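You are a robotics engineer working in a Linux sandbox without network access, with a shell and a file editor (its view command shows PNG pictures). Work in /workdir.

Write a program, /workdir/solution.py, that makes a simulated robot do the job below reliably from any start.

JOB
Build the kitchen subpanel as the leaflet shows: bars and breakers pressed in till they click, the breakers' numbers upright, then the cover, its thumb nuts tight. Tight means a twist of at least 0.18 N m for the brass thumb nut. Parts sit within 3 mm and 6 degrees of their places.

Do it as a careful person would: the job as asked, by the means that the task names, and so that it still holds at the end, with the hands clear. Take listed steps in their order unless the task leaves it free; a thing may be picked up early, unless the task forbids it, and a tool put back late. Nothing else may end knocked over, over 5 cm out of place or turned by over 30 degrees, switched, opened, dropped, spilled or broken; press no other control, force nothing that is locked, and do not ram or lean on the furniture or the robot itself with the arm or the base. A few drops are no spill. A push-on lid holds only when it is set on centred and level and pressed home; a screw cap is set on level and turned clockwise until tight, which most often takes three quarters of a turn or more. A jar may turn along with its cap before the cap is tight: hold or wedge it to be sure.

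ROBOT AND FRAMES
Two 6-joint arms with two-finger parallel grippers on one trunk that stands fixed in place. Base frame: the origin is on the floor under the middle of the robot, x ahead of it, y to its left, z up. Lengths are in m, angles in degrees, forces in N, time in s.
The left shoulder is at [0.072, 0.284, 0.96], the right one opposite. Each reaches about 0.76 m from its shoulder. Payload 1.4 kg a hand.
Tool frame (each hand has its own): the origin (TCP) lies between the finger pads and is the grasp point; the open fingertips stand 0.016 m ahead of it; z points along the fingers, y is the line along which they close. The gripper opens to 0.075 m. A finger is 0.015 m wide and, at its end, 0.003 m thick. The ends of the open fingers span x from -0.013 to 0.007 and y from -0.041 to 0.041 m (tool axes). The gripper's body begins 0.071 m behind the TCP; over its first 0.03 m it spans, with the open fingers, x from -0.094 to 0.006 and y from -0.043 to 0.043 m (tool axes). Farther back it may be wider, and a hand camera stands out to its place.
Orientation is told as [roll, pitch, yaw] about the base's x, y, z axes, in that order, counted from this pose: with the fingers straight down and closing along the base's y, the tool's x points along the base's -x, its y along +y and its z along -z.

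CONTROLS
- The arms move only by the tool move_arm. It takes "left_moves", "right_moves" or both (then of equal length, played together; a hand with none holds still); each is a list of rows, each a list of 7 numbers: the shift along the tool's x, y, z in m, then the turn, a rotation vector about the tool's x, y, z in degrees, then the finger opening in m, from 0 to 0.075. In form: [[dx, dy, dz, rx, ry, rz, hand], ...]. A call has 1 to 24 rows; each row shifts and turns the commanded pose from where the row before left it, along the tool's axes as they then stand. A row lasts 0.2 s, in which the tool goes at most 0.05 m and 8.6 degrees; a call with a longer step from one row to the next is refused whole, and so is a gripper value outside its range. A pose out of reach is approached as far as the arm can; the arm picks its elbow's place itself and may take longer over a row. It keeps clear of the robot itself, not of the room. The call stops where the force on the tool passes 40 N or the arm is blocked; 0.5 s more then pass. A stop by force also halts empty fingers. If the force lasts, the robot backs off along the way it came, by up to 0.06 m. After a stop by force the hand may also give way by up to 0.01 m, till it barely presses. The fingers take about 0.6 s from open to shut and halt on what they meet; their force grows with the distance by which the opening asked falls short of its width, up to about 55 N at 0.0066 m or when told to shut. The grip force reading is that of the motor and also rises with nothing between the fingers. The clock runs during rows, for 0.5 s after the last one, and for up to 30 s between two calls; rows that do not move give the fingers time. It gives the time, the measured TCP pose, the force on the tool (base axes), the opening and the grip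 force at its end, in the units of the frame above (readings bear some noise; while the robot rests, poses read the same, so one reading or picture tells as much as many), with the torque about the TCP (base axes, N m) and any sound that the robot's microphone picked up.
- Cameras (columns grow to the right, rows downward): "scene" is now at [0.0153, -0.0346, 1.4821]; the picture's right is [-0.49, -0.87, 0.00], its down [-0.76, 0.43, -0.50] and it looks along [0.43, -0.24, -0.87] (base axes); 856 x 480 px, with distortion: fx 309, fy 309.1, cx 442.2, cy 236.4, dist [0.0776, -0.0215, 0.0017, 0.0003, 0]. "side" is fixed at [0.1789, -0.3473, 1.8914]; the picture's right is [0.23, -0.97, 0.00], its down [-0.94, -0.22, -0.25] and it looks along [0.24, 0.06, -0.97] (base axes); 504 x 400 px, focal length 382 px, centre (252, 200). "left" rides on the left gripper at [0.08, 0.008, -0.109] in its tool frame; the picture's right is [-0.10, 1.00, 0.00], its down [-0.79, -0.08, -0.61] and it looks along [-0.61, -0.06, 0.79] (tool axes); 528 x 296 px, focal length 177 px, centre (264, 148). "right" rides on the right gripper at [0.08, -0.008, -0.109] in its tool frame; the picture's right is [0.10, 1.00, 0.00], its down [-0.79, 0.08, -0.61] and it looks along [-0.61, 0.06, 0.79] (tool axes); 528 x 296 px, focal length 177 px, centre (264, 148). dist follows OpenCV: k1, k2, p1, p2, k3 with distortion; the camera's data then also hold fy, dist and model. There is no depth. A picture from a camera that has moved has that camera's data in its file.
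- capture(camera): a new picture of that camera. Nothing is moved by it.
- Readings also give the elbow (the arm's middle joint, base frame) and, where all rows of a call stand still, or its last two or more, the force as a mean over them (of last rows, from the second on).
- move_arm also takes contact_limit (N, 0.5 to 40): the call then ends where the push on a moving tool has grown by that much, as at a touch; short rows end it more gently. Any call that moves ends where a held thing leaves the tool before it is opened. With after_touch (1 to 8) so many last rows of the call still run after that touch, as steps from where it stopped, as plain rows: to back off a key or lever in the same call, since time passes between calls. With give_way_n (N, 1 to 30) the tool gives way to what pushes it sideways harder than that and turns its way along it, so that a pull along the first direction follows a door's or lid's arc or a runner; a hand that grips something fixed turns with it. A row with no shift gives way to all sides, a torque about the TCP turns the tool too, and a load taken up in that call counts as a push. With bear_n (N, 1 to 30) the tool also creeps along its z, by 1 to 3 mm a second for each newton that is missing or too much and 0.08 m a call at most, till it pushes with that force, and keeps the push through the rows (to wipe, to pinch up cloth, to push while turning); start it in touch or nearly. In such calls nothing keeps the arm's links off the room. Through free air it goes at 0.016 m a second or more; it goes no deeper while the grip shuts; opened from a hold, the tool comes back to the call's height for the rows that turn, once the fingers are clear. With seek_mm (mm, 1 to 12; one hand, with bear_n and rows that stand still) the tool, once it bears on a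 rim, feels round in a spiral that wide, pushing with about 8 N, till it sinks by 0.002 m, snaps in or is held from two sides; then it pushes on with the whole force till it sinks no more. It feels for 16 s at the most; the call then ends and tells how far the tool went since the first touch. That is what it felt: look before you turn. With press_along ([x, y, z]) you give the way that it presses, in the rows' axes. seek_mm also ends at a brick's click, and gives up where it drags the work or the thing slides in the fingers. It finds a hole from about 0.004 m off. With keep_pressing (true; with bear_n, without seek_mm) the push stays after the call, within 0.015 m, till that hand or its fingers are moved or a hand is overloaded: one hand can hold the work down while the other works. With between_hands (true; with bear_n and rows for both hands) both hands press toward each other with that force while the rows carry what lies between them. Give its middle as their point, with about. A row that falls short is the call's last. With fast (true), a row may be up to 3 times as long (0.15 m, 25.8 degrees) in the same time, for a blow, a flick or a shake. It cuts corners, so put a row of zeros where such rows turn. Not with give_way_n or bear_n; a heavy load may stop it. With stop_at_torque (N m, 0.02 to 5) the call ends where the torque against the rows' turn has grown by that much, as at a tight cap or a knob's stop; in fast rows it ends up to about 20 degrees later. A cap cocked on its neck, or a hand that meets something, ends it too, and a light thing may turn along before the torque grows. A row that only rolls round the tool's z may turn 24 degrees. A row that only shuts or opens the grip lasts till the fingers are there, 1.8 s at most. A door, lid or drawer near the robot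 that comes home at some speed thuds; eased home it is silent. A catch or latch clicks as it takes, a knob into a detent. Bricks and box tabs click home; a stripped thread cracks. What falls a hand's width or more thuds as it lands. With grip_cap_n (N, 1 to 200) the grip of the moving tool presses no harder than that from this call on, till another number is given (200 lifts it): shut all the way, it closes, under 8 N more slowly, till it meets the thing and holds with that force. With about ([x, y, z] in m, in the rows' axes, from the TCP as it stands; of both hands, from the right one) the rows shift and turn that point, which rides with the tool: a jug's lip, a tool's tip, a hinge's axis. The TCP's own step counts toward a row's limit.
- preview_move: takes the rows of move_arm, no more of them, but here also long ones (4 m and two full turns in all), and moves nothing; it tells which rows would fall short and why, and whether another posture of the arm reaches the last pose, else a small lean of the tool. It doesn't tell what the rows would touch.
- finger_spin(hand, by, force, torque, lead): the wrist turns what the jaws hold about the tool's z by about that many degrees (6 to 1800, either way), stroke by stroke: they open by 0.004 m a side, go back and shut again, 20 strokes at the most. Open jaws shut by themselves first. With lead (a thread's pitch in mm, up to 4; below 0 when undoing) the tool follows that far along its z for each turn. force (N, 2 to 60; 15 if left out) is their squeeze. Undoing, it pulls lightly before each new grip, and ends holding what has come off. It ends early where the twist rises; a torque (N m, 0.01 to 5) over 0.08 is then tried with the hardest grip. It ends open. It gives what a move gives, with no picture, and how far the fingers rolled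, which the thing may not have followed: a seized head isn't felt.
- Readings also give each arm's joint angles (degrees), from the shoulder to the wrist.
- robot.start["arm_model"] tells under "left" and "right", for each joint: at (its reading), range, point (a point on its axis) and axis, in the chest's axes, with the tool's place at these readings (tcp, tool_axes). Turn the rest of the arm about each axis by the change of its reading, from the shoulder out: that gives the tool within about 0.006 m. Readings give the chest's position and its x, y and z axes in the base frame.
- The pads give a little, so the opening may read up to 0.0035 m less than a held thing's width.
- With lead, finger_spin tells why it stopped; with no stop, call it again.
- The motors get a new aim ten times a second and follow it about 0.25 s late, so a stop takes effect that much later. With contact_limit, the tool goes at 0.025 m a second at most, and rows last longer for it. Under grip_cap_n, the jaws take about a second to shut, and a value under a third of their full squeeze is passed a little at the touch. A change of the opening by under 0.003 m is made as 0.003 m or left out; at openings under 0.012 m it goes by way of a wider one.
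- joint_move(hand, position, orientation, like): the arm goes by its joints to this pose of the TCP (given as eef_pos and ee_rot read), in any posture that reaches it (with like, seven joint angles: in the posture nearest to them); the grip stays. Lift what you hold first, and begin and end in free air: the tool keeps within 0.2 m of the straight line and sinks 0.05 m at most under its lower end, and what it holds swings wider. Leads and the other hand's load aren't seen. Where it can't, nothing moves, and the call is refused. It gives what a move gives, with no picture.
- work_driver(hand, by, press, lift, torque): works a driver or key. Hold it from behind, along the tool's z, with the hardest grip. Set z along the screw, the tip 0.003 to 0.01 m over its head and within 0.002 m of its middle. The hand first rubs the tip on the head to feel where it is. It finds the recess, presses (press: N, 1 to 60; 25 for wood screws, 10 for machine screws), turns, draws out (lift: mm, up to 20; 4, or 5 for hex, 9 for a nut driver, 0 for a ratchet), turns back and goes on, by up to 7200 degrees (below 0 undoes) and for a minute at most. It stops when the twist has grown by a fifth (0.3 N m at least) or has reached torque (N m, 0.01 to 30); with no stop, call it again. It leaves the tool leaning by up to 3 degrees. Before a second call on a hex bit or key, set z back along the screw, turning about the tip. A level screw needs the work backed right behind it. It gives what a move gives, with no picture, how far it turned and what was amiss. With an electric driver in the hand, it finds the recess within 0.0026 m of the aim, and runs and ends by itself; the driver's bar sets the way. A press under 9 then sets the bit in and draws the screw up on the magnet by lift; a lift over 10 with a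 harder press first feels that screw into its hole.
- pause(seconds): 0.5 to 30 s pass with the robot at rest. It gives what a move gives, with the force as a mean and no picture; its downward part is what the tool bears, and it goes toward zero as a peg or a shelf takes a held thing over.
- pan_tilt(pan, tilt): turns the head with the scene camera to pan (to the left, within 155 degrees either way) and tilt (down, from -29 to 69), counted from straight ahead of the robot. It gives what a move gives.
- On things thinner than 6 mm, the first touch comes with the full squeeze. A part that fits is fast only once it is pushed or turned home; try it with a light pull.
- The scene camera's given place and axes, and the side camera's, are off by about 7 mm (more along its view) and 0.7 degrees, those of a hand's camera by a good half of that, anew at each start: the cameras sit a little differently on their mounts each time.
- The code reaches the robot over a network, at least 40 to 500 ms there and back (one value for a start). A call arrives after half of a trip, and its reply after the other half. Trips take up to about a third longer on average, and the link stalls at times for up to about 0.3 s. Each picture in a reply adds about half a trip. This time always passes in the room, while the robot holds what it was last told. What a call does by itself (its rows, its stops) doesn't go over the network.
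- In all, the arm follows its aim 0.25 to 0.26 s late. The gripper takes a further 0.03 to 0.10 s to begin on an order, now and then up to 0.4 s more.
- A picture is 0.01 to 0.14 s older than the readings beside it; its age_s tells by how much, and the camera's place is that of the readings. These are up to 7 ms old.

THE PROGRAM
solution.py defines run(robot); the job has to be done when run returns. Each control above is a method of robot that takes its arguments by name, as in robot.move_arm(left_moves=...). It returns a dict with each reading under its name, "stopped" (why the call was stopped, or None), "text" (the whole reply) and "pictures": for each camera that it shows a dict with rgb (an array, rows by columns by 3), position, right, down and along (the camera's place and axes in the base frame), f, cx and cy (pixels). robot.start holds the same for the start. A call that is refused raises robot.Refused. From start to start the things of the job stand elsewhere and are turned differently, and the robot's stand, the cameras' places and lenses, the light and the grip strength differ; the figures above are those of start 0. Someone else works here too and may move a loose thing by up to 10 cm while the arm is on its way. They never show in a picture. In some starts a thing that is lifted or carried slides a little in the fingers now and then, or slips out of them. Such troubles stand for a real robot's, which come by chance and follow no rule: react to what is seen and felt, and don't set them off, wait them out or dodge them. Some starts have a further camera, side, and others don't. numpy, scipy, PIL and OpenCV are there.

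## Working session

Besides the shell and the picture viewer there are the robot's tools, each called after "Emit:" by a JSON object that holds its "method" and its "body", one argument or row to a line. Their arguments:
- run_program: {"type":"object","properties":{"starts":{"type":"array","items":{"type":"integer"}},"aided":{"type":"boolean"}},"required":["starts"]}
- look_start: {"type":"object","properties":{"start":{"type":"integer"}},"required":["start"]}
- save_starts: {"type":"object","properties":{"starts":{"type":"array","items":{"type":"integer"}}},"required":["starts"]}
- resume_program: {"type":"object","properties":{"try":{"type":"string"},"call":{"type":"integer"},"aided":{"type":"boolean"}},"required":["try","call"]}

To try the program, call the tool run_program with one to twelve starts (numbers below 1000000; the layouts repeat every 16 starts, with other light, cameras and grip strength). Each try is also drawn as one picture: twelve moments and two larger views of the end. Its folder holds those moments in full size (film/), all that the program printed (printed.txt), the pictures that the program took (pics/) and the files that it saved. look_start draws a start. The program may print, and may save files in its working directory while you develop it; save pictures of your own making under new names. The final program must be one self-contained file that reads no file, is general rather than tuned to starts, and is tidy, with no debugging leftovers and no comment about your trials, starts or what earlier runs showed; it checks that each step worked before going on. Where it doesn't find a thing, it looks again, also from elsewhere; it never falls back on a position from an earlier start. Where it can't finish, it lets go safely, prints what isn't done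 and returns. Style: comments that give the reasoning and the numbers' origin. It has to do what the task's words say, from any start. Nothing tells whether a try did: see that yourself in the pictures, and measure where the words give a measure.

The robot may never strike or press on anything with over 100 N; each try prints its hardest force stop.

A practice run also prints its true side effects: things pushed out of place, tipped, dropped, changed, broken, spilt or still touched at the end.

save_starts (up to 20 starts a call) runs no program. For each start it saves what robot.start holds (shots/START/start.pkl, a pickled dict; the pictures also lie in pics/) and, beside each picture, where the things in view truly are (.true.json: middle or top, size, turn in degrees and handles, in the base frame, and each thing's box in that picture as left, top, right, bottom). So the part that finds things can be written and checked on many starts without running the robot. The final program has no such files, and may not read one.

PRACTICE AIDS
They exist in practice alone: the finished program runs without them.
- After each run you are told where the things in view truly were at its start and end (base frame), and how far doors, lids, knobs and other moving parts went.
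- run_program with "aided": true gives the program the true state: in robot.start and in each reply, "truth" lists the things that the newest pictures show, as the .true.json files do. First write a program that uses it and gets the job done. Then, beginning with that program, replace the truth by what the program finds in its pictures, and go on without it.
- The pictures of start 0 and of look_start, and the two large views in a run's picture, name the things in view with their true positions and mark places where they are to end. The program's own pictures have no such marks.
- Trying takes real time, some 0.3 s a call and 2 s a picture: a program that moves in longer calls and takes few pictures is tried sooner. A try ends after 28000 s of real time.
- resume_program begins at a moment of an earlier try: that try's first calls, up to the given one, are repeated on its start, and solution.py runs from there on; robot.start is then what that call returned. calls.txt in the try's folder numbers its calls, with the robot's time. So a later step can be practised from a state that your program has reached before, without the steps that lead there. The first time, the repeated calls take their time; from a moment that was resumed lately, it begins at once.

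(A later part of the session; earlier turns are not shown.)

```bash
cd /workdir && cat src/hand.py src/parts.py src/arm.py src/room.py
```

```text
from edges import *

# A finger from tip to root: z, its x span and its thickness (tool axes, m), measured in pictures of the gripper.
FINGER = np.array([(16, -6, 5.5, 2.6), (5, -15.5, 6, 4.4), (-10, -29, 6, 7.8), (-25, -42, 6, 12.8), (-45, -62, 6, 22),
                   (-58, -80, 6, 29), (-72, -94, 6, 29)]) / 1000
# A finger's outline as its own camera sees it: up the inner edge, over the tip, down the outer edge (x, y from the pad, z).
OUTLINE = np.array([(-42.2, 1.8, -25), (-28.7, 0.8, -10), (-15.4, 0, 5), (-5.8, 0, 15), (4.4, 0.2, 16), (5.5, 2.5, 15.5),
                    (5.6, 4.3, 6), (4.6, 7.3, -8), (5.8, 12.6, -25)]) / 1000


def mount(hand):
    """The hand camera's nominal pose in the tool frame."""
    s = 1 if hand == "right" else -1
    u, _, v = np.linalg.svd([[0.0975 * s, -0.787, -0.6093], [0.9952, 0.077 * s, 0.0597 * s], [0, -0.612, 0.7908]])
    return pose((0.08, -0.008 * s, -0.109), u @ v)


def hide_gripper(cam, to_tool, width):
    """Marks the pixels that the gripper covers in its own camera's picture."""
    mask, back = np.zeros((cam.h, cam.w), np.uint8), inv(to_tool)
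    solids = [[(x, y, z) for x in (-0.094, 0.006) for y in (-0.045, 0.045) for z in (-0.068, -0.1)],
              [(x, y, z) for x in (-0.094, 0.006) for y in (-width / 2 - 0.029, 0.047 - width / 2) for z in (-0.058, -0.072)]]
    for side in (-1, 1):
        rings = [[(x, side * (width / 2 + y), z) for x in (x0, x1) for y in (0, thick)] for z, x0, x1, thick in FINGER]
        solids += [a + b for a, b in zip(rings, rings[1:])]
    for corners in solids:
        cv2.fillConvexPoly(mask, cv2.convexHull(cam.pixels(apply(back, corners)).round().astype(np.int32)), 1)
    mask[235:] = 1
    cam.hidden = cv2.dilate(mask, np.ones((5, 5), np.uint8)).astype(np.float32)


def true_mount(hand, cams, width):
    """The camera's true pose in the tool frame. The fingers are what stays put and dark over its pictures."""
    grey = np.sort([cam.rgb.mean(2, dtype=np.float32) for cam in cams], 0)[len(cams) // 2:].mean(0)
    along = np.array([np.linspace(a, b, 11) for a, b in zip(OUTLINE, OUTLINE[1:])]) + (0, width / 2, 0)
    P, ahead = along[:, 1::2].reshape(-1, 3), along[:, 2::2].reshape(-1, 3)
    P, tangent = np.r_[P, P * (1, -1, 1)], np.r_[ahead - P, (P - ahead) * (1, -1, 1)] * 0.01
    nominal, x, spread = mount(hand), np.zeros(6), np.array([0.004] * 3 + [0.003] * 3)

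    def pixels(points, x):
        return cams[0].pixels(apply(inv(nominal @ twist(x)), points))

    normal = (pixels(P + tangent, x) - pixels(P, x))[:, ::-1] * (1, -1)
    normal /= np.linalg.norm(normal, axis=1, keepdims=True)
    # First the best of all shifts up to 13 mm, on a blurred picture; then least squares on the sharp one.
    shifts = np.stack(np.meshgrid(*[np.arange(-9, 10) * 0.0015] * 3), -1).reshape(-1, 1, 3)
    uv, soft = cams[0].pixels(apply(inv(nominal), P) - shifts), cv2.GaussianBlur(np.log(grey + 20), (0, 0), 1.2)
    x[:3] = shifts[np.tanh(3 * (sample(soft, uv + 1.5 * normal) - sample(soft, uv - 1.5 * normal))).sum(1).argmax(), 0]
    for reach in (3, 2, 2, 2):
        uv, s = pixels(P, x), np.arange(-reach, reach + 0.1, 0.25)
        at = uv[:, None] + s[:, None] * normal[:, None]
        rise = sample(grey, at + 0.7 * normal[:, None]) - sample(grey, at - 0.7 * normal[:, None])
        top = np.maximum(rise - 0.5 * rise.max(1, keepdims=True), 0)
        miss = (top * s).sum(1) / (top.sum(1) + 1e-9)
        w = np.clip(rise.max(1) / 20, 0, 1) ** 2 / (0.5 ** 2 + miss ** 2)
        J = np.array([((pixels(P, x + 1e-5 * e) - uv) * normal).sum(1) / 1e-5 for e in np.eye(6)]).T
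        x += np.linalg.solve(J.T @ (J * w[:, None]) + np.diag(spread ** -2), J.T @ (w * miss) - x / spread ** 2)
    return nominal @ twist(x)
from hand import *

# The box, measured in close pictures (mm). Its frame: middle of its foot, x away from the robot, y to the left.
PITCH, TRAY_FLOOR, POCKET_FLOOR, RIM, STUD_TIP = 25.4, 14, 24, 62, 78
STUDS = [(x, y) for x in (82, -82) for y in (132, -132)]
POCKETS = [(68, 0, 50), (-68, 58, 35), (-68, -58, 35)]  # middle, and half the length of its bar


def box_blocks():
    blocks = frame("steel", 100, 150, (0, RIM), 3)
    blocks += [block("floor", 97, 147, (0, 3)), block("black", 43, 131.6, (3, TRAY_FLOOR))]
    blocks += frame("black", 43, 131.6, (TRAY_FLOOR, 17.5), 4.4) + frame("black", 43, 131.6, (17.5, 20.3), 0.6)
    for x, y in STUDS:
        sx, sy = np.sign(x), np.sign(y)
        blocks += [block("steel", (67 * sx, 97 * sx), (117 * sy, 147 * sy), (RIM - 2, RIM)), disc("tin", x, y, 2.8, (RIM, STUD_TIP))]
    for x, y, half in POCKETS:
        xs, ys = (x - 10.8, x + 10.8), (y - half - 4, y + half + 4)
        blocks += [block("black", xs, ys, (3, POCKET_FLOOR))]
        blocks += frame("black", xs, ys, (POCKET_FLOOR, 24.6), 3.3) + frame("black", xs, ys, (24.6, 27.5), 0.6)
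    blocks += [block("copper", (3.8, 24.2), 125.4, (TRAY_FLOOR, TRAY_FLOOR + 0.3))]
    return blocks + [block("copper", 22.5, (y - 0.8, y + 0.8), (TRAY_FLOOR, 26.7)) for y in (np.arange(10) - 4.5) * PITCH]


BOX = Shape(box_blocks(), 0.004)


def breaker_blocks(paint, poles):
    """A breaker in its own frame: middle of its foot, x from the toggle towards the number."""
    half, toggle = poles * PITCH / 2 - 0.4, 5.3 + (poles - 1) * PITCH / 2
    return [block("body", 38, half, (0, 44.3)), block(paint, 20, half, (44.3, 60.3)),
            block("black", (-12.8, -5.6), toggle, (60.3, 68.3))] + [
        disc("brass", -29, (k - (poles - 1) / 2) * PITCH, 3.5, (44.3, 44.8)) for k in range(poles)]


def bar_blocks(paint, screw, half):
    """A bar along y, with a screw on top and a hole across every 10 mm."""
    ys = np.arange(10 - half, half, 10)
    return [block("black", 7, half, (0, 7)), block(paint, 7, half, (7, 23))] + [disc(screw, 0, y, 3.3, (23, 24.3)) for y in ys] + [
        block("hole", 7.1, (y - 2.6, y + 2.6), (11.4, 16.6), 0) for y in ys]


def cover_blocks():
    blocks = [block("steel", (22.3 * s, 100 * s), 150, (0, 2)) for s in (-1, 1)]
    blocks += [block("steel", 22.3, (128.7 * s, 150 * s), (0, 2)) for s in (-1, 1)]
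    blocks += [block("body", (34.5 * s, 45.5 * s), 24.5, (2, 19.5)) for s in (-1, 1)]
    blocks += [block("yellow", (58, 88), 55, (2, 2.1)), block("white", (-88, -58), 55, (2, 2.1))]
    return blocks + [disc("bench", x, y, 3.8, (2, 2.1)) for x, y in STUDS]


def nut_blocks():
    return [disc("nut", 0, 0, 8, (0, 3.6)), disc("nut", 0, 0, 13, (3.6, 15)), disc("hole", 0, 0, 3.3, (15, 15.1))]
from parts import *

# Joint 1 has this much slack between motor and link.
SLACK = rad([0.15, 0, 0, 0, 0, 0])
# The joints' stiffness (N m a radian), from pressing on the bench, and how far each may jump when it breaks loose.
STIFFNESS, JUMP = np.array([85, 80, 80, 11.5, 11.5, 11]), rad([0.08, 0.3, 0.3, 0.1, 0.1, 0.1])
SUBSETS = np.indices((2,) * 6).reshape(6, -1).T.astype(bool)


def friction(q):
    """How far friction holds each joint behind its command. That of joints 2 and 4 grows with the weight they bear."""
    fore, hand = q[1] + q[2], q[1] + q[2] + q[3]
    load = 0.98 * np.sin(q[1]) + 0.54 * np.cos(fore) + 0.13 * np.sin(fore) - 0.19 * np.sin(hand)
    return rad([0.16, 0.12 + 0.5 * abs(load), 0.38, 0.17 + 0.3 * abs(np.sin(hand)), 0.35, 0.3])


class Setback(Exception):
    """A step did not go as meant; what is held has to be put down, and the bench looked at anew."""


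class Stopped(Setback):
    """The robot ended a move early."""


class Arm:
    """One arm: turns its readings into true poses, and true poses into rows of move_arm."""

    def __init__(self, robot, hand):
        self.robot, self.hand, self.mount = robot, hand, mount(hand)
        # Unknown and learnt from pictures: six joint offsets and the shift of the arm's base.
        self.bias, self.doubt = np.zeros(9), np.diag(np.r_[rad([2.0] * 6), [0.015] * 3] ** 2)
        self.fix, self.play, self.clicks = np.eye(4), np.zeros(6), 0
        self.load = 0.0  # the opening at which the fingers hold something
        self.wound = np.zeros(6)  # what the command has been moved on by without the tool following
        self.read = self.aim = reading(robot.start, hand)
        self.take(robot.start)
        self.opening = min(self.width, 0.075)

    def take(self, reply):
        read = reading(reply, self.hand)
        self.play = np.clip(self.play + read - self.read, -SLACK, SLACK)
        self.read, self.reply, self.width = read, reply, reply[self.hand + "_gripper_width"]
        self.force = np.array(reply.get(self.hand + "_mean force", reply[self.hand + "_ft_force"]))

    def joints(self):
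        return self.read - self.play + self.bias[:6]

    def place(self, joints):
        return self.fix @ pose(self.bias[6:]) @ forward(self.hand, joints)

    def tool(self):
        return self.place(self.joints())

    def solve(self, T):
        return inverse(self.hand, inv(self.fix @ pose(self.bias[6:])) @ T)

    def picture(self):
        cam = Camera(self.robot, self.hand)
        cam.T = self.tool() @ self.mount
        hide_gripper(cam, self.mount, self.width)
        return cam

    def learn(self, eye, spread):
        """Kalman update of the bias from a camera pose that a picture of the box gave."""
        def expected(bias):
            return pose(bias[6:]) @ forward(self.hand, self.read - self.play + bias[:6]) @ self.mount

        def gap(A, B):
            return np.r_[(inv(A) @ B)[:3, 3], logm(A[:3, :3].T @ B[:3, :3])]

        T = expected(self.bias)
        J = np.array([gap(T, expected(self.bias + 1e-5 * e)) / 1e-5 for e in np.eye(9)]).T
        # What constant offsets don't explain: about 1 mm and 0.2 degrees.
        S = J @ self.doubt @ J.T + spread + np.diag(np.r_[[0.001] * 3, rad([0.2] * 3)] ** 2)
        K = self.doubt @ J.T @ np.linalg.inv(S)
        self.bias, self.doubt = self.bias + K @ gap(T, eye), self.doubt - K @ S @ K.T

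    def believe(self, eye):
        """Takes a camera pose seen in a picture as the truth for the moves close by."""
        self.fix = eye @ inv(self.tool() @ self.mount) @ self.fix

    def rows(self, joints, shift, turn):
        """How many rows of this shift (m) and turn (degrees) each step between the joint angles takes."""
        T = forward(self.hand, joints)
        D = inv(T[:-1]) @ T[1:]
        return np.maximum(np.linalg.norm(D[:, :3, 3], axis=1) / shift, np.linalg.norm(logm(D[:, :3, :3]), axis=1) / rad(turn))

    def follow(self, joints, speed=0.2, touch=False, bend=0.0, turning=37, **options):
        """Runs through true joint angles at this speed (m/s) and turning (degrees/s) at most.

        With touch, the way may end against something."""
        way = np.array([self.joints()] + list(joints))
        fine = np.concatenate([way[:1]] + [np.linspace(a, b, 25)[1:] for a, b in zip(way, way[1:])])
        rows = np.r_[0, np.cumsum(self.rows(fine, 0.2 * speed, 0.2 * turning) + 1e-9)]
        marks = np.linspace(0, rows[-1], int(rows[-1]) + 2)
        way = np.stack([np.interp(marks, rows, column) for column in fine.T], 1)
        # Each moving joint is led by its friction and slack; one that is to stay keeps its command, if that is in bounds.
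        lead, aims, band = np.zeros(6), [self.aim], friction(self.read)
        for k in range(1, len(way)):
            step = way[min(k + 1, len(way) - 1)] - way[k - 1]
            lead = np.where(np.abs(step) > rad(0.06), np.sign(step), lead)
            stay = self.read + np.clip(self.aim - self.read, -band, band) + way[k] - way[0]
            aims.append(bend + np.where(lead == 0, stay, way[k] - self.bias[:6] + lead * (friction(way[k]) + SLACK)))
        self.drive(aims, lead, touch, **options)
        self.wound = np.zeros(6)

    def drive(self, aims, lead, touch=False, **options):
        """Runs the aims, and then works out where the command stands: it drifts by about 0.3 mm per root of mm moved."""
        before = self.read
        self.command(aims, **options)
        band, moved = friction(self.read), self.read - before
        # In free air each joint is inside its friction band, and one that has moved as it was led is near the edge.
        lag = np.clip(aims[-1] - self.read, -band, band)
        lag += 0.6 * (moved * lead > rad(0.12)) * (lead * band - lag)
        self.aim = aims[-1] if touch else self.read + lag
        self.wound = self.wound + aims[-1] - self.aim

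    def command(self, aims, shift=0.048, **options):
        """Sends joint aims as rows, split to stay within this shift and within what move_arm takes (0.05 m, 8.6 degrees)."""
        pieces = self.rows(np.array(aims), shift, 8.3).astype(int) + 1
        T = forward(self.hand, np.concatenate([aims[:1]] + [np.linspace(a, b, n + 1)[1:] for a, b, n in zip(aims, aims[1:], pieces)]))
        self.send([[*D[:3, 3], *np.degrees(logm(D[:3, :3])), self.opening] for D in inv(T[:-1]) @ T[1:]], **options)

    def send(self, moves, **options):
        for k in range(0, len(moves), 24):
            self.take(self.robot.move_arm(**{self.hand + "_moves": np.array(moves[k:k + 24], float).tolist()}, **options))
            self.clicks += "snap" in str(self.reply.get("heard"))
            if self.reply["stopped"]:
                self.aim = self.read
                raise Stopped(self.reply["stopped"])
            if self.width < self.load - 0.004:
                raise Setback("the fingers lost their hold")

    def line(self, *poses, speed=0.1, touch=False, bend=0.0):
        """Moves the tool along straight lines through true poses."""
        steps, start = [], self.tool()
        for T in poses:
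            shift, turn = T[:3, 3] - start[:3, 3], logm(start[:3, :3].T @ T[:3, :3])
            n = int(max(np.linalg.norm(shift) / 0.01, np.linalg.norm(turn) / rad(4))) + 1
            steps += [pose(start[:3, 3] + shift * k / n, start[:3, :3] @ expm(turn * k / n)) for k in range(1, n + 1)]
            start = T
        self.follow(self.solve(np.array(steps))[0], speed, touch, bend)

    def nudge(self, J, want):
        """One short move by want, to which the joints add J per radian. Returns what it was expected to bring.

        Turning a joint round takes its command through the friction band, and that way adds drift. So of all subsets
        of the joints the one with the least expected miss moves."""
        band, shifts, best = friction(self.read), jacobian(self.hand, self.read)[:3], (np.inf,)
        for subset in SUBSETS[1:]:
            A = J * subset
            step = np.linalg.solve(A.T @ A + 1e-4 * np.eye(6), A.T @ want)
            lead = np.sign(step) * subset
            extra = subset * (lead * (band + SLACK) - self.play - self.aim + self.read)
            cost = ((J @ step - want) ** 2).sum() + 2e-4 * min(np.linalg.norm(shifts @ (step + extra)), 0.02)
            cost += ((0.2 * J * extra) ** 2 + (A * JUMP) ** 2).sum()
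            if cost < best[0]:
                best = cost, step, extra, lead
        self.drive(np.linspace(self.aim, self.aim + best[1] + best[2], 3), best[3])
        return J @ best[1]

    def settle(self, T, within, about, height=0.25, turn=0.04, tries=4):
        """Short moves till a point of the tool is where it would be at T. Returns the miss that is left.

        Joint 2 has by far the most friction, so a miss along its arc counts only by the factor height, a turn by turn."""
        J, weights = jacobian(self.hand, self.joints(), about), np.diag([1, 1, height, turn, turn, turn])
        weights[:2, 2] = -J[:2, 1] / J[2, 1]
        if tries and np.linalg.norm(weights @ offset(self.tool(), T, about)) > 0.008:
            self.line(T)
        miss = weights @ offset(self.tool(), T, about)
        for _ in range(tries):
            if np.linalg.norm(miss) < within:
                break
            before, expected = miss, self.nudge(weights @ J, miss)
            miss = weights @ offset(self.tool(), T, about)
            if (before - miss) @ expected > 0.35 * expected @ expected:
                self.wound = np.zeros(6)
            elif (np.abs(self.wound) > 2 * friction(self.read) + rad(0.3)).any():
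                # More than friction holds the arm back: it touches something.
                self.aim = self.aim + self.wound
                self.relax()
                break
        return np.linalg.norm(miss)

    def over(self, T, height, about):
        """The pose from which joint 2 alone lowers a point of the tool by this height to where it is at T."""
        joints = self.solve(T)[0]
        joints[1] += height / jacobian(self.hand, joints, about)[2, 1]
        return self.place(joints)

    def bend(self, force, about):
        """How far the command has to lie beyond the joints for a point of the tool to bear with this force."""
        return np.asarray(force, float) @ jacobian(self.hand, self.joints(), about)[:3] / STIFFNESS

    def lower(self, T, about):
        """Sinks by joint 2 alone till a point of the tool is as low as at T, or bears on something. Returns the readings due.

        It isn't known how much of its friction band the command has yet to cross, so no step is longer than the way left."""
        lever, band, arm_moves = jacobian(self.hand, self.joints(), about)[2, 1], friction(self.read)[1], False
        for _ in range(5):
            left, aim = offset(self.tool(), T, about)[2] / lever, self.aim.copy()
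            if left < rad(0.1):
                break
            aim[1] += left
            self.command([self.aim, aim, aim], 0.006)
            share = 1 - offset(self.tool(), T, about)[2] / lever / left
            stuck, arm_moves = arm_moves and share < 0.4, arm_moves or share * left > rad(0.15)
            if arm_moves:
                aim[1] = self.read[1] + band if share > 0.6 else max(aim[1], self.read[1] + band)
            self.aim = aim
            if stuck or aim[1] > self.read[1] + 3 * band:
                break
        return self.read + np.eye(6)[1] * offset(self.tool(), T, about)[2] / lever

    def push(self, forces, about, joints, speed=0.05):
        """Sets the command off from these joint readings so that a point of the tool bears with each of the forces in turn."""
        aims = list(joints + self.bend(np.atleast_2d(forces), about) + friction(joints) * np.eye(6)[1])
        self.command([self.aim] + aims + aims[-1:] * 2, 0.2 * speed)
        self.aim = aims[-1]

    def relax(self):
        """Takes the command back to where the tool is, so that it doesn't spring when it comes free."""
        band = friction(self.read) / 2
        self.drive([self.aim, self.read + np.clip(self.aim - self.read, -band, band)], np.zeros(6), True)
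        self.wound = np.zeros(6)

    def grip(self, opening, **options):
        self.opening, self.load = float(np.clip(opening, 0, 0.075)), 0.0
        self.send([[0] * 6 + [self.opening]], **options)
from arm import *

BENCH = 0.73
# What stands round the box on the bench, as keep-out volumes in the box's frame: the shelf with its leaflets and posts,
# the bottle, the tap, the cartons.
FURNISHINGS = [block("bench", (200, 450), 950, (88, 450)), block("bench", (200, 250), (-265, -220), (0, 90)),
               block("bench", (200, 250), (355, 400), (0, 90)), block("bench", (-80, -40), (-520, -480), (0, 74)),
               block("bench", (-100, 20), (-700, -580), (0, 20)), block("bench", (-70, 160), (-670, -610), (0, 175)),
               block("bench", (-170, 85), (465, 530), (0, 28))]
BENCH_FRONT = -0.245
# The robot's own platform and mast, in the base frame.
TRUNK = [block("bench", (-200, 130), 400, (0, 950)), block("bench", (-100, 50), 50, (950, 1600))]
BOX_SOLID = frame("steel", 100, 150, (0, RIM), 3) + [block("steel", 80, 135, (0, 27.5))] + [
    b for x, y in STUDS for b in (block("steel", (x - 15, x + 15), (y - 15, y + 15), (RIM - 2, RIM)), disc("tin", x, y, 3, (RIM, STUD_TIP)))]


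def gripper_balls():
    """Balls that fill the shut gripper: x, y, z, radius (tool frame), and the share of the opening by which each moves."""
    balls = []
    for z in np.array([14.6, 11, 7, 1, -7, -16, -27, -40, -53]) / 1000:
        x1, thick = (np.interp(-z, -FINGER[:, 0], FINGER[:, k]) for k in (2, 3))
        # What a finger touches things with is its convex hull, whose back edge runs straight from tip to root.
        x0, r = np.interp(-z, (-0.016, 0.052), (-0.006, -0.092)), thick / 2
        for side in (-1, 1):
            xs = np.linspace(x0 + 1.4 * r, x1 - r, int((x1 - x0 - thick) / max(0.009, 1.7 * r)) + 2)
            balls += [(x, side * r, z, r, side / 2) for x in xs]
            balls += [(x0 + 0.004, side * y, z, 0.0025, side / 2) for y in (0.0025, thick - 0.0025) if r > 0.004]
    # The body, its motor, the wrist and the camera on its stick, each with 3 mm to spare: they are placed less exactly.
    balls += [(x, y, -0.086, 0.019, 0) for x in (-0.079, -0.056, -0.032, -0.009) for y in (-0.028, 0, 0.028)]
    balls += [(x, y, z, 0.007, 0) for x in (-0.091, 0.003) for y in (-0.041, 0.041) for z in (-0.074, -0.098)]
    balls += [(-CRANK, 0, -0.125, 0.04, 0), (-CRANK, 0, -HAND, 0.043, 0), (0.08, 0, -0.112, 0.025, 0),
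              (0.048, 0, -0.12, 0.018, 0), (0.015, 0, -0.12, 0.018, 0)]
    return np.array(balls)


GRIPPER = gripper_balls()


def hand_balls(opening):
    """The gripper's balls (x, y, z, radius) at this opening, or at each of several."""
    return GRIPPER[:, :4] + np.multiply.outer(opening, GRIPPER[:, 4:] * (0, 1, 0, 0))


def hand_gap(T, opening, solids):
    """The least gap between the gripper and the solids, for each of the tool poses."""
    return clearance(apply(T, hand_balls(opening)[..., :3]), GRIPPER[:, 3], solids)


def up(T, height):
    return pose((0, 0, height)) @ T


def back(T, distance):
    return T @ pose((0, 0, -distance))


def lattice(low, high, step):
    """Points that fill a block, its faces included, at most a step apart."""
    return np.stack(np.meshgrid(*[np.linspace(a, b, int((b - a) / step) + 2) for a, b in zip(low, high)]), -1).reshape(-1, 3)


def clearance(P, radii, solids, most=0.03):
    """Per row of P (rows, balls, 3): the least gap between its balls and the solids, given as (blocks, pose)."""
    flat, r = P.reshape(-1, 3).astype(np.float32), np.tile(radii.astype(np.float32), len(P))
    gap = np.full(len(flat), most, np.float32)
    x, y, z = (np.ascontiguousarray(flat[:, k]) for k in range(3))
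    sole, wide = z - r - most, radii.max() + most
    for blocks, T in solids:
        lo, hi = np.array([b[0] for b in blocks]), np.array([b[1] for b in blocks])
        mid, half = apply(T, (lo.min(0) + hi.max(0)) / 2), np.abs(T[:3, :3]) @ (hi.max(0) - lo.min(0)) / 2
        near = np.nonzero((sole < mid[2] + half[2]) & (np.abs(y - np.float32(mid[1])) < half[1] + wide))[0]
        near = near[np.abs(x[near] - mid[0]) < half[0] + r[near] + most]
        if len(near):
            Q = apply(inv(T), flat[near]).T.astype(np.float32)
            least = gap[near] + r[near]
            for a, b in zip(lo.astype(np.float32), hi.astype(np.float32)):
                d = np.maximum(a[:, None] - Q, Q - b[:, None])
                least = np.minimum(least, np.sqrt((np.maximum(d, 0) ** 2).sum(0)) + np.minimum(d.max(0), 0))
            gap[near] = least - r[near]
    return gap.reshape(P.shape[:2]).min(1)


def link_balls(arm, joints):
    """Centres of balls of 0.04 m round the forearm and the wrist's first link."""
    frames = chain(arm.hand, joints)
    elbow, knuckle, wrist = (frames[k][..., :3, 3] + arm.bias[6:] for k in (2, 3, 4))
    return np.stack([elbow, (elbow + knuckle) / 2, (elbow + 3 * knuckle) / 4, knuckle, (knuckle + wrist) / 2], -2)


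def strain(joints, spare, care=1.0):
    """A cost for postures near a joint's end or at full stretch; infinite where the arm can't work with that much care."""
    margin = np.minimum(joints - LOW, HIGH - joints).min(-1)
    cost = np.maximum(1 - margin / rad(15), 0) ** 2 + 2 * np.maximum(1 - spare / 0.045, 0) ** 2 + 8 * np.maximum(1 - spare / 0.016, 0) ** 2
    return np.where((margin > care * rad(4)) & (spare > care * 0.005) & (np.abs(joints[..., 0]) < rad(80)), cost, np.inf)


def route(arm, goal, solids, balls):
    """Joint waypoints to the goal that keep the balls (tool frame) and the links clear, or None."""
    start, best = arm.joints(), (np.inf, None)

    def lifted(q, height):
        """The posture straight above; drawn in where that is beyond the reach, and tilted where the wrist ends."""
        T, inward = up(arm.place(q), height), -np.array([np.cos(q[0]), np.sin(q[0]), 0])
        for _ in range(3):
            T = pose(inward * max(min(0.02, height / 4) - arm.solve(T)[1], 0)) @ T
        return np.clip(arm.solve(T)[0], np.minimum(LOW + rad(4), q), np.maximum(HIGH - rad(4), q))

    def gaps(way):
        P = apply(arm.place(way), balls[:, :3])
        return P, np.minimum(clearance(P, balls[:, 3], solids), clearance(link_balls(arm, way), np.full(5, 0.04), solids))

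    lifts = (0, 0.025, 0.05, 0.08, 0.12, 0.17, 0.25)
    for a, b in sorted(((a, b) for a in lifts for b in lifts), key=sum):
        if 5 * (a + b) >= best[0]:
            break
        marks = [start] + [lifted(q, by) for q, by in ((start, a), (goal, b)) if by] + [goal]
        way = np.concatenate([np.linspace(p, q, int(np.abs(q - p).max() / 0.03) + 2) for p, q in zip(marks, marks[1:])])
        P, gap = gaps(way)
        # 25 mm of room are wanted, since the arm trails its command; the ends may be as tight as they are.
        gone = np.r_[0, np.cumsum(np.linalg.norm(np.diff(P, axis=0), axis=2).max(1))]
        short = (np.minimum(np.minimum(gap[0] + 0.2 * gone, gap[-1] + 0.2 * (gone[-1] - gone)), 0.025) - gap).max()
        if gap.min() > min(gap[0], gap[-1], 0.008) - 0.001 and 5 * (a + b) + 200 * short < best[0]:
            best = 5 * (a + b) + 200 * short, marks[1:]
    return best[1]
```

```bash
cd /workdir && cat src/grips.py src/colours.py src/cell.py
```

```text
from room import *

# The place on a pad that grips: the middle of its last 10 mm.
PAD = np.array([-0.001, 0, 0.011])
FINGERS = GRIPPER[(GRIPPER[:, 4] != 0) & (GRIPPER[:, 2] > 0)]


def grips(axis, width, bites, risk=0.0, fitting=False, step=10):
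    """Grasps that close along one of a part's axes with the pads at the bites (mm), from all round that axis.

    Each is (tool pose in the part's frame, width, risk, whether the part may be fitted with it).
    For fitting, a bite's height is that of the fingers' lowest point, since that is what must clear the neighbours."""
    y, first = np.eye(3)[axis], -np.eye(3)[0 if axis == 2 else 2]
    turns = [np.c_[np.cross(s * y, z), s * y, z] for z in rot(axis, rad(np.arange(0, 360, step))) @ first for s in (1, -1)]
    tools = [pose(np.array(bite) / 1000 - R @ PAD, R) for bite in bites for R in turns]
    if fitting:
        tools = [up(T, -(((FINGERS[:, :3] - PAD) @ T[2, :3]) - FINGERS[:, 3]).min()) for T in tools if T[2, 2] < -0.45]
    return [(T, width / 1000, risk, fitting) for T in tools]


class Kind:
    """A kind of part: its shape, the ways it rests on the bench, and the ways to hold it."""

    def __init__(self, blocks, rests, grasps, alike=1, step=0.002):
        self.shape = shape = Shape(blocks, step)
        self.blocks = [b for b in blocks if np.prod(b[1] - b[0]) > 5e-7]  # for collisions: without labels and screws
        self.middle, self.size = (shape.low + shape.high) / 2, shape.high - shape.low
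        self.rests = np.array([pose((0, 0, np.abs(R[2]) @ self.size / 2) - R @ self.middle, R) for R, _ in rests])
        self.fees = np.array([fee for _, fee in rests])
        self.turns = pose((0, 0, 0), rot(2, np.arange(alike) * 2 * np.pi / alike))
        tools, widths, risks, final = (np.array(v) for v in zip(*grasps))
        # With the jaws 2.5 mm off the part's faces, all else of the part has to be 2 mm from the gripper.
        keep = hand_gap(tools, widths + 0.005, [(self.blocks, np.eye(4))]) > 0.002
        clear = np.array([self.above_bench(T, tools, widths) for T in self.rests])
        keep &= clear.any(0)
        self.tools, self.widths, self.risks, self.final, self.clear = tools[keep], widths[keep], risks[keep], final[keep], clear[:, keep]
        self.centre = np.average([(lo + hi) / 2 for lo, hi, *_ in self.blocks], 0, [np.prod(hi - lo) for lo, hi, *_ in self.blocks])

    def rest(self, T):
        """The number of the way to rest that a pose (or each of several) comes nearest to."""
        return (T[..., 2, :3] @ self.rests[:, 2, :3].T).argmax(-1)

    def footprint(self, rest):
        """Points, in the part's frame, that cover what it stands over when it rests so, 8 mm above the bench."""
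        P = apply(self.rests[rest], np.concatenate([lattice(lo, hi, 0.018) for lo, hi, *_ in self.blocks]))
        return apply(inv(self.rests[rest]), np.unique((P * (1, 1, 0) + (0, 0, 0.008)).round(3), axis=0))

    @staticmethod
    def above_bench(T, tools, widths):
        """Which grasps of a part resting at T point downward and keep the gripper off the bench."""
        tools = T @ tools
        return ((apply(tools, hand_balls(widths)[..., :3])[..., 2] - GRIPPER[:, 3]).min(1) > 0.0015) & (tools[:, 2, 2] < -0.2)


# Ways to rest, each with the planner's fee for putting a part down so (infinite: it is only found so).
UPRIGHT = [(np.eye(3), 0.0)]
ON_SIDE = [(rot(0, rad(a)), 0.0) for a in (90, -90)]


def breaker(paint, poles):
    width, sides = poles * PITCH - 0.8, (0,) if poles == 1 else (-13, 0, 13)
    # Fitted by the number's half of the nose, shallow enough that the neighbours stop the fingers only 10 mm short.
    grasps = grips(1, width, [(7, 0, 51)], 0, True) + grips(1, width, [(x, 0, 32) for x in (-25, 25)], 0.2, step=15)
    grasps += grips(0, 40, [(0, y, 54.5) for y in sides], 0.1)
    grasps += grips(2, 44.3, [(x, y, 22.15) for x in (-31, 31) for y in sides], 0.2)
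    return Kind(breaker_blocks(paint, poles), UPRIGHT + ON_SIDE + [(rot(1, rad(a)), 0.2) for a in (90, -90)], grasps)


def bar(paint, screw, half):
    grasps = [g for y in (0, 0.45, -0.45) + (0.8, -0.8) * (half > 36) for g in grips(0, 14, [(0, y * half, 12)], abs(y), True)]
    grasps += grips(0, 14, [(0, s * half / 2, 11.5) for s in (-1, 1)], 0.1)
    grasps += grips(2, 23, [(x, s * 0.6 * half, 11.5) for x in (-2.5, 2.5) for s in (-1, 0, 1)], 0.1)
    if half < 36:
        grasps += grips(1, 2 * half, [(x, 0, 14) for x in (-2.5, 2.5)], 0.8)
    rests = UPRIGHT + [(rot(1, rad(a)), 0.0) for a in (90, -90)] + [(rot(0, rad(a)), 0.5) for a in (90, -90)]
    return Kind(bar_blocks(paint, screw, half), rests, grasps, 2)


KINDS = {"ground bar": bar("brass", "green", 50), "neutral bar": bar("tin", "tin", 35), "green breaker": breaker("green", 2),
         **{paint + " breaker": breaker(paint, 1) for paint in ("red", "blue", "white")},
         "cover": Kind(cover_blocks(), UPRIGHT, grips(0, 11, [(x, 0, 5) for x in (-40, 40)], 0, True, 5), step=0.004),
         "thumb nut": Kind(nut_blocks(), UPRIGHT, grips(1, 26, [(0, 0, 3.5)], 0, True, 5), 24, 0.0015)}
from grips import *


def tints(rgb):
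    """Brightness and two tints, as logarithms; the offset keeps the grain of dark pixels down."""
    return np.log(np.asarray(rgb, np.float32) + 6) @ np.array([[1 / 3, 1, 0], [1 / 3, -1, 1], [1 / 3, 0, -1]], np.float32)


def bench_colour(pixels):
    """The bench's colour among pixels of it and of parts: in any light it is the warmest that covers much."""
    if len(pixels) < 300:
        return COLOURS[0, 0]
    warmth = tints(pixels) @ (0, 1, 1)
    return np.median(pixels[np.abs(warmth - np.percentile(warmth, 75, method="lower")) < 0.13], 0)


def likeness(seen, colour, brightness, grain, fading):
    """How likely these tints are for a colour. Shade and glare change brightness and a tint's strength, but hardly which it is."""
    mean = tints(colour)
    tint = mean * (0, 1, 1)
    spread = np.diag([brightness] + [grain + 0.05 * np.linalg.norm(tint)] * 2) ** 2 + fading ** 2 * np.outer(tint, tint)
    z = (seen - mean) @ np.linalg.cholesky(np.linalg.inv(spread)).astype(np.float32)
    q = 1 / (1 + np.einsum("...k,...k", z, z) / 5)
    return (q * q) * (q * q) / np.float32(np.linalg.det(spread) ** 0.5)


def weigh_colours(cam, bench):
    """Gives the camera its odds: per pixel, for each paint on top and on a side, from -1 (surely not) to 1 (just so)."""
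    picture = tints(cv2.GaussianBlur(cam.image, (0, 0), 0.6)) - tints(bench) + tints(COLOURS[0, 0])
    cam.odds = np.zeros((cam.h, cam.w, 2 * len(PAINTS)), np.float16)
    for seen, odds in zip(np.array_split(picture, 8), np.array_split(cam.odds, 8)):
        likes = np.stack([likeness(seen, *args) for top, side in COLOURS for args in ((top, 0.25, 0.025, 0.2), (side, 0.35, 0.05, 0.25))], -1)
        likes[..., 0] = likeness(seen, COLOURS[0, 0], 0.3, 0.015, 0.08)
        # Brass that mirrors a lamp is too bright for the camera, and pales.
        likes[..., 2 * PAINTS.index("brass")] += likeness(seen, (260, 255, 175), 0.2, 0.05, 0.4)
        # A nut's polished top is as often dark as its side is bright.
        likes[..., -2:] = 0.75 * likes[..., 2 * PAINTS.index("brass"):][..., :2].sum(2, keepdims=True)
        usual = 0.4 * likes[..., :1] + 0.6 * likes.mean(2, keepdims=True)
        odds[:] = (likes - usual) / (likes + usual)


def cover_up(mask, cam, solids):
    """Marks the pixels that the solids, given as (blocks, pose), cover."""
    corners = np.indices((2, 2, 2)).reshape(3, -1).T
    for blocks, T in solids:
        for lo, hi, *_ in blocks:
            # Long blocks go in pieces, since the lens bends their outline and a part of them may lie behind the camera.
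            cuts = ((hi - lo) / 0.16).astype(int) + 1
            cells = np.indices(cuts).reshape(3, -1).T[:, None] + corners
            Q = apply(inv(cam.T) @ T, lo + cells * (hi - lo) / cuts)
            for uv in cam.pixels(Q[Q[..., 2].max(1) > 0.02]).clip(-8000, 8000):
                cv2.fillConvexPoly(mask, cv2.convexHull((uv * 4).astype(np.int32)), 1, shift=2)
    return mask


def foremost(poses, scores, count, apart):
    """The poses with the highest scores, leaving out those nearer than apart (m) and 30 degrees to a better one."""
    best, scores = [], scores.copy()
    while len(best) < count and np.isfinite(scores.max()):
        best.append(poses[scores.argmax()])
        scores[(np.abs(poses - best[-1])[:, :3] < (0.5, 0.5, 0.5, apart)).all((1, 2))] = -np.inf
    return np.array(best)


class Look:
    """What a shape looks like from each of 218 directions: points spread evenly over its outline, with their paints.

    The first MARKS of them lie on its telltale paint."""
    MARKS, POINTS = 32, 112

    def __init__(self, shape, paint):
        self.shape, self.paint = shape, PAINTS.index(paint)
        self.middle, self.radius = (shape.low + shape.high) / 2, np.linalg.norm(shape.high - shape.low) / 2
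        self.points, self.paints = np.zeros((343, self.POINTS, 3), np.float32), np.zeros((343, self.POINTS), int)
        self.areas, self.normals = np.zeros((343, self.POINTS), np.float32), np.zeros_like(self.points)
        n = np.arange(2500)
        spiral = self.radius * np.sqrt(n / len(n))[:, None] * np.c_[np.cos(2.39996 * n), np.sin(2.39996 * n)]
        for k, cell in enumerate(np.indices((7, 7, 7)).reshape(3, -1).T - 3):
            if np.abs(cell).max() == 3:
                eye = self.middle + cell / np.linalg.norm(cell)
                rays = self.middle + spiral @ scipy.linalg.null_space(cell[None]).T - eye
                dist, paints, normals = shape.cast(eye, rays)
                for marks, span in ((True, slice(self.MARKS)), (False, slice(self.MARKS, None))):
                    hits = np.nonzero(np.isfinite(dist) & ((paints == self.paint) == marks))[0]
                    if len(hits):
                        some = hits[np.linspace(0, len(hits) - 1, len(self.paints[k, span])).astype(int)]
                        self.points[k, span], self.paints[k, span] = eye + rays[some] * dist[some, None], paints[some]
                        self.normals[k, span] = normals[some]
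                        self.areas[k, span] = np.pi * self.radius ** 2 * len(hits) / len(n) / len(some)

    def direction(self, eyes):
        v = eyes - self.middle
        return ((3 * v / np.abs(v).max(-1, keepdims=True)).round().astype(int) + 3) @ (49, 7, 1)

    def score(self, cams, poses):
        """Per pose: how much of the pictures bears it out, less what speaks against it, and how much of it is in view."""
        scores, shown = np.zeros(len(poses)), np.zeros(len(poses))
        for cam in cams:
            T = (inv(cam.T) @ poses).astype(np.float32)
            mid = apply(T, self.middle[None])[:, 0]
            near = np.nonzero((mid[:, 2] > 0.03) & (np.abs(cam.pixels(mid) - cam.c) < cam.c + 20).all(1))[0]
            k = self.direction(inv(T[near])[:, :3, 3])
            Q = apply(T[near], self.points[k])
            u, v = np.moveaxis((cam.pixels(Q) + 0.5).astype(np.int32), -1, 0)
            inside = (u >= 0) & (u < cam.w) & (v >= 0) & (v < cam.h)
            u, v = u * inside, v * inside
            # Near pictures count for more than far ones, and the telltale paint for three times its area.
            weights = self.areas[k] * inside * (Q[..., 2] < cam.free[v, u]) * (cam.f[0] / np.linalg.norm(mid[near], axis=1))[:, None]
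            weights[:, :self.MARKS] *= 3
            side = (self.normals[k] @ poses[near, 2, :3, None].astype(np.float32))[..., 0] < 0.5
            scores[near] += (weights * (cam.odds[v, u, 2 * self.paints[k] + side] - cam.explained[v, u])).sum(1)
            shown[near] += weights.sum(1)
        return scores, shown

    def seeds(self, cams, rests, count, rng):
        """Resting poses that put a point of the telltale paint on a pixel that looks like it."""
        masks = [cv2.morphologyEx(((cam.odds[..., 2 * self.paint] - cam.explained > 0.4) & (cam.free > 0)).astype(np.uint8),
                                  cv2.MORPH_OPEN, np.ones((2, 2))) for cam in cams]
        shares, found = np.sqrt([mask.sum() for mask in masks]), [np.zeros((0, 4, 4))]
        for cam, mask, share in zip(cams, masks, shares):
            if share:
                n = int(count * share / shares.sum()) + 1
                uv = rng.choice(np.argwhere(mask)[:, ::-1], n)
                T = pose((0, 0, BENCH), rot(2, rng.uniform(-np.pi, np.pi, n))) @ rng.choice(rests, n)
                k = self.direction(self.middle - (cam.rays(uv)[:, None] @ T[:, :3, :3])[:, 0])
                P = apply(T, self.points[k, rng.integers(self.MARKS, size=n)][:, None])[:, 0]
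                found.append(pose(cam.on_plane(uv, P[:, 2]) - P) @ T)
        return np.concatenate(found)

    def climb(self, cams, poses, rng, keep=6, normal=(0, 0, 1)):
        """Takes the best few poses that are well apart to the nearest summits, within the plane of this normal (zero: freely).

        Returns poses, scores and agreements."""
        along = np.outer(normal, normal)
        freedom = scipy.linalg.block_diag(np.eye(3) - along, 1.5 / self.radius * (along if along.any() else np.eye(3)))
        best = foremost(poses, self.score(cams, poses)[0], keep, self.radius / 2)
        for step in self.radius * np.array([0.16, 0.12, 0.08, 0.05, 0.03, 0.015]):
            moves = rng.normal(size=(len(best), 40, 6)) * step * (np.arange(40) > 0)[:, None] @ freedom
            mid, turns = apply(best, self.middle[None]), Rotation.from_rotvec(moves[..., 3:].reshape(-1, 3)).as_matrix()
            tried = pose(mid + moves[..., :3], turns.reshape(-1, 40, 3, 3)) @ pose(-mid) @ best[:, None]
            scores = self.score(cams, tried.reshape(-1, 4, 4))[0].reshape(len(best), -1)
            best = tried[np.arange(len(best)), scores.argmax(1)]
        scores, shown = self.score(cams, best)
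        order = np.argsort(-scores)
        return best[order], scores[order], (scores / (shown + 1e-9))[order]


TELLTALE = {"cover": "yellow", "green breaker": "green", "red breaker": "red", "blue breaker": "blue", "white breaker": "white",
            "ground bar": "brass", "neutral bar": "tin", "thumb nut": "nut"}


@functools.cache
def look_of(name):
    return Look(KINDS[name].shape, TELLTALE[name])
from colours import *
from devlog import *  #dev


class Thing:
    """A part: its pose T (None: not known), whether a close look bore that out, and whether it is fitted."""

    def __init__(self, name, T=None):
        self.name, self.T, self.sure, self.home = name, T, False, False
        self.strayed = False  # it has once been lost
        self.mishaps = 0.0  # per grasp: how much went wrong with it or one like it

    kind = property(lambda self: KINDS[self.name])
    shape = property(lambda self: self.kind.shape)
    middle = property(lambda self: apply(self.T, self.kind.middle))

    def blame(self, g, amount):
        """Makes grasp number g dearer, and those within some 30 degrees and 2 cm of it."""
        tools = self.kind.tools[:, :3] / (1, 1, 1, 0.03)
        self.mishaps = self.mishaps + amount * np.exp(-2 * ((tools - tools[g]) ** 2).sum((1, 2)))

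    @property
    def resting(self):
        """Whether it lies flat on the bench."""
        return np.abs((self.T - up(self.kind.rests[self.kind.rest(self.T)], BENCH))[2] / (1, 1, 1, 0.04)).max() < 0.03


def planar(T, shift, turn, tip=0.0):
    """Prior spread (columns of a twist in T's axes) of a thing that rests on a level face."""
    R = T[:3, :3].T
    return np.block([[R * (shift, shift, tip * 0.03), np.zeros((3, 3))], [np.zeros((3, 3)), R * (tip, tip, turn)]])


def diagonal(*roots):
    return scipy.linalg.block_diag(*roots)


def loose(shift, turn):
    return np.diag([shift] * 3 + [rad(turn)] * 3)


class Cell:
    """The robot, what is known of the bench, and the moves and looks that all steps are made of."""

    def __init__(self, robot):
        self.robot, self.box, self.things, self.bench_colours = robot, None, [], {}
        self.arms = [Arm(robot, "left"), Arm(robot, "right")]
        # The thing in a hand, and the tool's pose in that thing's frame: as last seen, and as it was gripped.
        self.held = self.grasp = self.anchor = None
        self.arm, self.origin = self.arms[0], None  # the arm that moved last, and where it took the thing
        self.phantoms = []  # where a closer look showed that a thing is not

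    foot = property(lambda self: inv(self.grasp)[:3, 3])
    clicks = property(lambda self: sum(arm.clicks for arm in self.arms))

    def solids(self, *without):
        top = [block("bench", (1000 * BENCH_FRONT, 250), 950, (-50, 0))]
        return [(top, self.box), (BOX_SOLID, self.box), (TRUNK, np.eye(4))] + [([b], self.box) for b in FURNISHINGS] + [
            (t.kind.blocks, t.T) for t in self.things if t.T is not None and t is not self.held and t not in without]

    def balls(self, arm):
        balls = hand_balls(arm.width)
        if self.held and arm.load:
            load = apply(inv(self.grasp), lattice(self.held.shape.low, self.held.shape.high, 0.025))
            balls = np.r_[balls, np.c_[load, np.zeros(len(load))]]
        return balls

    def park(self, arm):
        goal = rad([65 if arm.hand == "left" else -65, -10, 10, -8, 0, 0])
        if np.abs(arm.joints() - goal).max() > rad(10):
            if self.box is None:
                arm.follow([np.r_[arm.joints()[0], goal[1:]], goal])
            else:
                self.travel(arm, goal)

    def travel(self, arm, goal):
        """Goes to these joint angles, with the other arm out of the way."""
        if abs(goal[0] - rad(65 if arm.hand == "left" else -65)) > 1e-9:
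            self.park(self.arms[1 - self.arms.index(arm)])
        self.arm, arm.fix = arm, np.eye(4)
        way = route(arm, goal, self.solids(), self.balls(arm))
        if way is None:
            raise Setback("no clear way for the arm")
        arm.follow(way)

    def viewpoint(self, arm, target, eye, roll=None, room=0.029):
        """Joint angles that bring the camera near the eye point, with the target above the fingers in its picture."""
        rng = np.random.default_rng(0)
        eyes = eye + rng.normal(size=(6000, 3)) * rng.uniform(0, 0.12, (6000, 1))
        sight = target - eyes
        sight /= np.linalg.norm(sight, axis=1, keepdims=True)
        right = np.cross(rng.normal(size=sight.shape), sight)
        right /= np.linalg.norm(right, axis=1, keepdims=True)
        T = pose(eyes, np.stack([right, np.cross(sight, right), sight], -1) @ rot(0, rad(-21))) @ inv(arm.mount)
        joints, spare = arm.solve(T)
        cost = np.linalg.norm(eyes - eye, axis=1) + 0.03 * strain(joints, spare) + 0.01 * np.abs(joints[:, 4])
        cost += 0.01 * np.abs(joints[:, 5]) if roll is None else 0.05 * np.abs(joints[:, 5] - roll)
        order = np.argsort(cost)[:min(300, np.isfinite(cost).sum())]
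        balls = self.balls(arm)
        clear = order[clearance(apply(T[order], balls[:, :3]), balls[:, 3], self.solids() + self.unseen()) > room]
        return joints[clear[0]] if len(clear) else None

    def unseen(self):
        """Till all things are found, the whole bench counts as covered to the height of the tallest."""
        known = self.things and all(t.T is not None for t in self.things)
        return [] if known else [([block("bench", 250, 950, (0, 105))], self.box)]

    def scene(self, cam=None, arm=None):
        """All placed things as (shape, pose), the box first, and the Things that go with them."""
        if self.held and arm:
            self.held.T = cam.T @ inv(arm.mount) @ inv(self.grasp)
        placed = [t for t in self.things if t.T is not None and (arm or t is not self.held)]
        return [(BOX, self.box)] + [(t.shape, t.T) for t in placed], [None] + placed

    def locate(self, arm, cam, shift=0.003, turn=0.5):
        """Corrects the camera's pose by the box and what is fixed in it, if enough of that shows."""
        shapes, things = self.scene(cam, arm)
        guess = cam.T
        fit = Fit(cam, shapes, [k for k, t in enumerate(things) if t is None or t.home], [], loose(shift, turn), BENCH)
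        self.last_locate = (fit.count, max(fit.share[0], fit.borne), fit.x * 1e3, fit.share[0], fit.borne)  #dev
        if fit.count < 150 or max(fit.share[0], fit.borne) < 0.4:
            cam.T = guess
            return None
        arm.learn(cam.T, fit.spread)
        arm.believe(cam.T)
        return fit

    def calibrate(self, arm):
        """Four views of the box from different postures give the camera's mount and the joints' offsets."""
        side, views = 1 if arm.hand == "left" else -1, []
        for dx, dy, height, roll in ((-0.15, 0.1, 0.32, 0), (-0.05, 0.15, 0.27, 70), (-0.2, 0, 0.24, -60), (0, 0.05, 0.29, 0)):
            joints = self.viewpoint(arm, apply(self.box, (0, 0, 0.03)), apply(self.box, (dx, side * dy, height)), side * rad(roll))
            if joints is not None:
                self.travel(arm, joints)
                views.append((arm.picture(), arm.read, arm.play))
        arm.mount = true_mount(arm.hand, [v[0] for v in views], arm.width)
        for k, (cam, arm.read, arm.play) in enumerate(views):
            arm.fix = np.eye(4)
            cam.T = arm.tool() @ arm.mount
            hide_gripper(cam, arm.mount, arm.width)
            self.locate(arm, cam, *((0.015, 2.5) if k == 0 else (0.007, 1.2)))
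        return [v[0] for v in views]

    def refit(self, arm, cam, thing, shift=0.004, turn=4, tip=0.0):
        """Refines the pose of a resting thing in a picture. Returns the share of its edges that were found."""
        shapes, things = self.scene(cam, arm)
        k = things.index(thing)
        fit = Fit(cam, shapes, [k], [k], diagonal(np.zeros((6, 0)), planar(thing.T, shift, rad(turn), rad(tip))), BENCH)
        thing.T = fit.things[k][1]
        return fit
```

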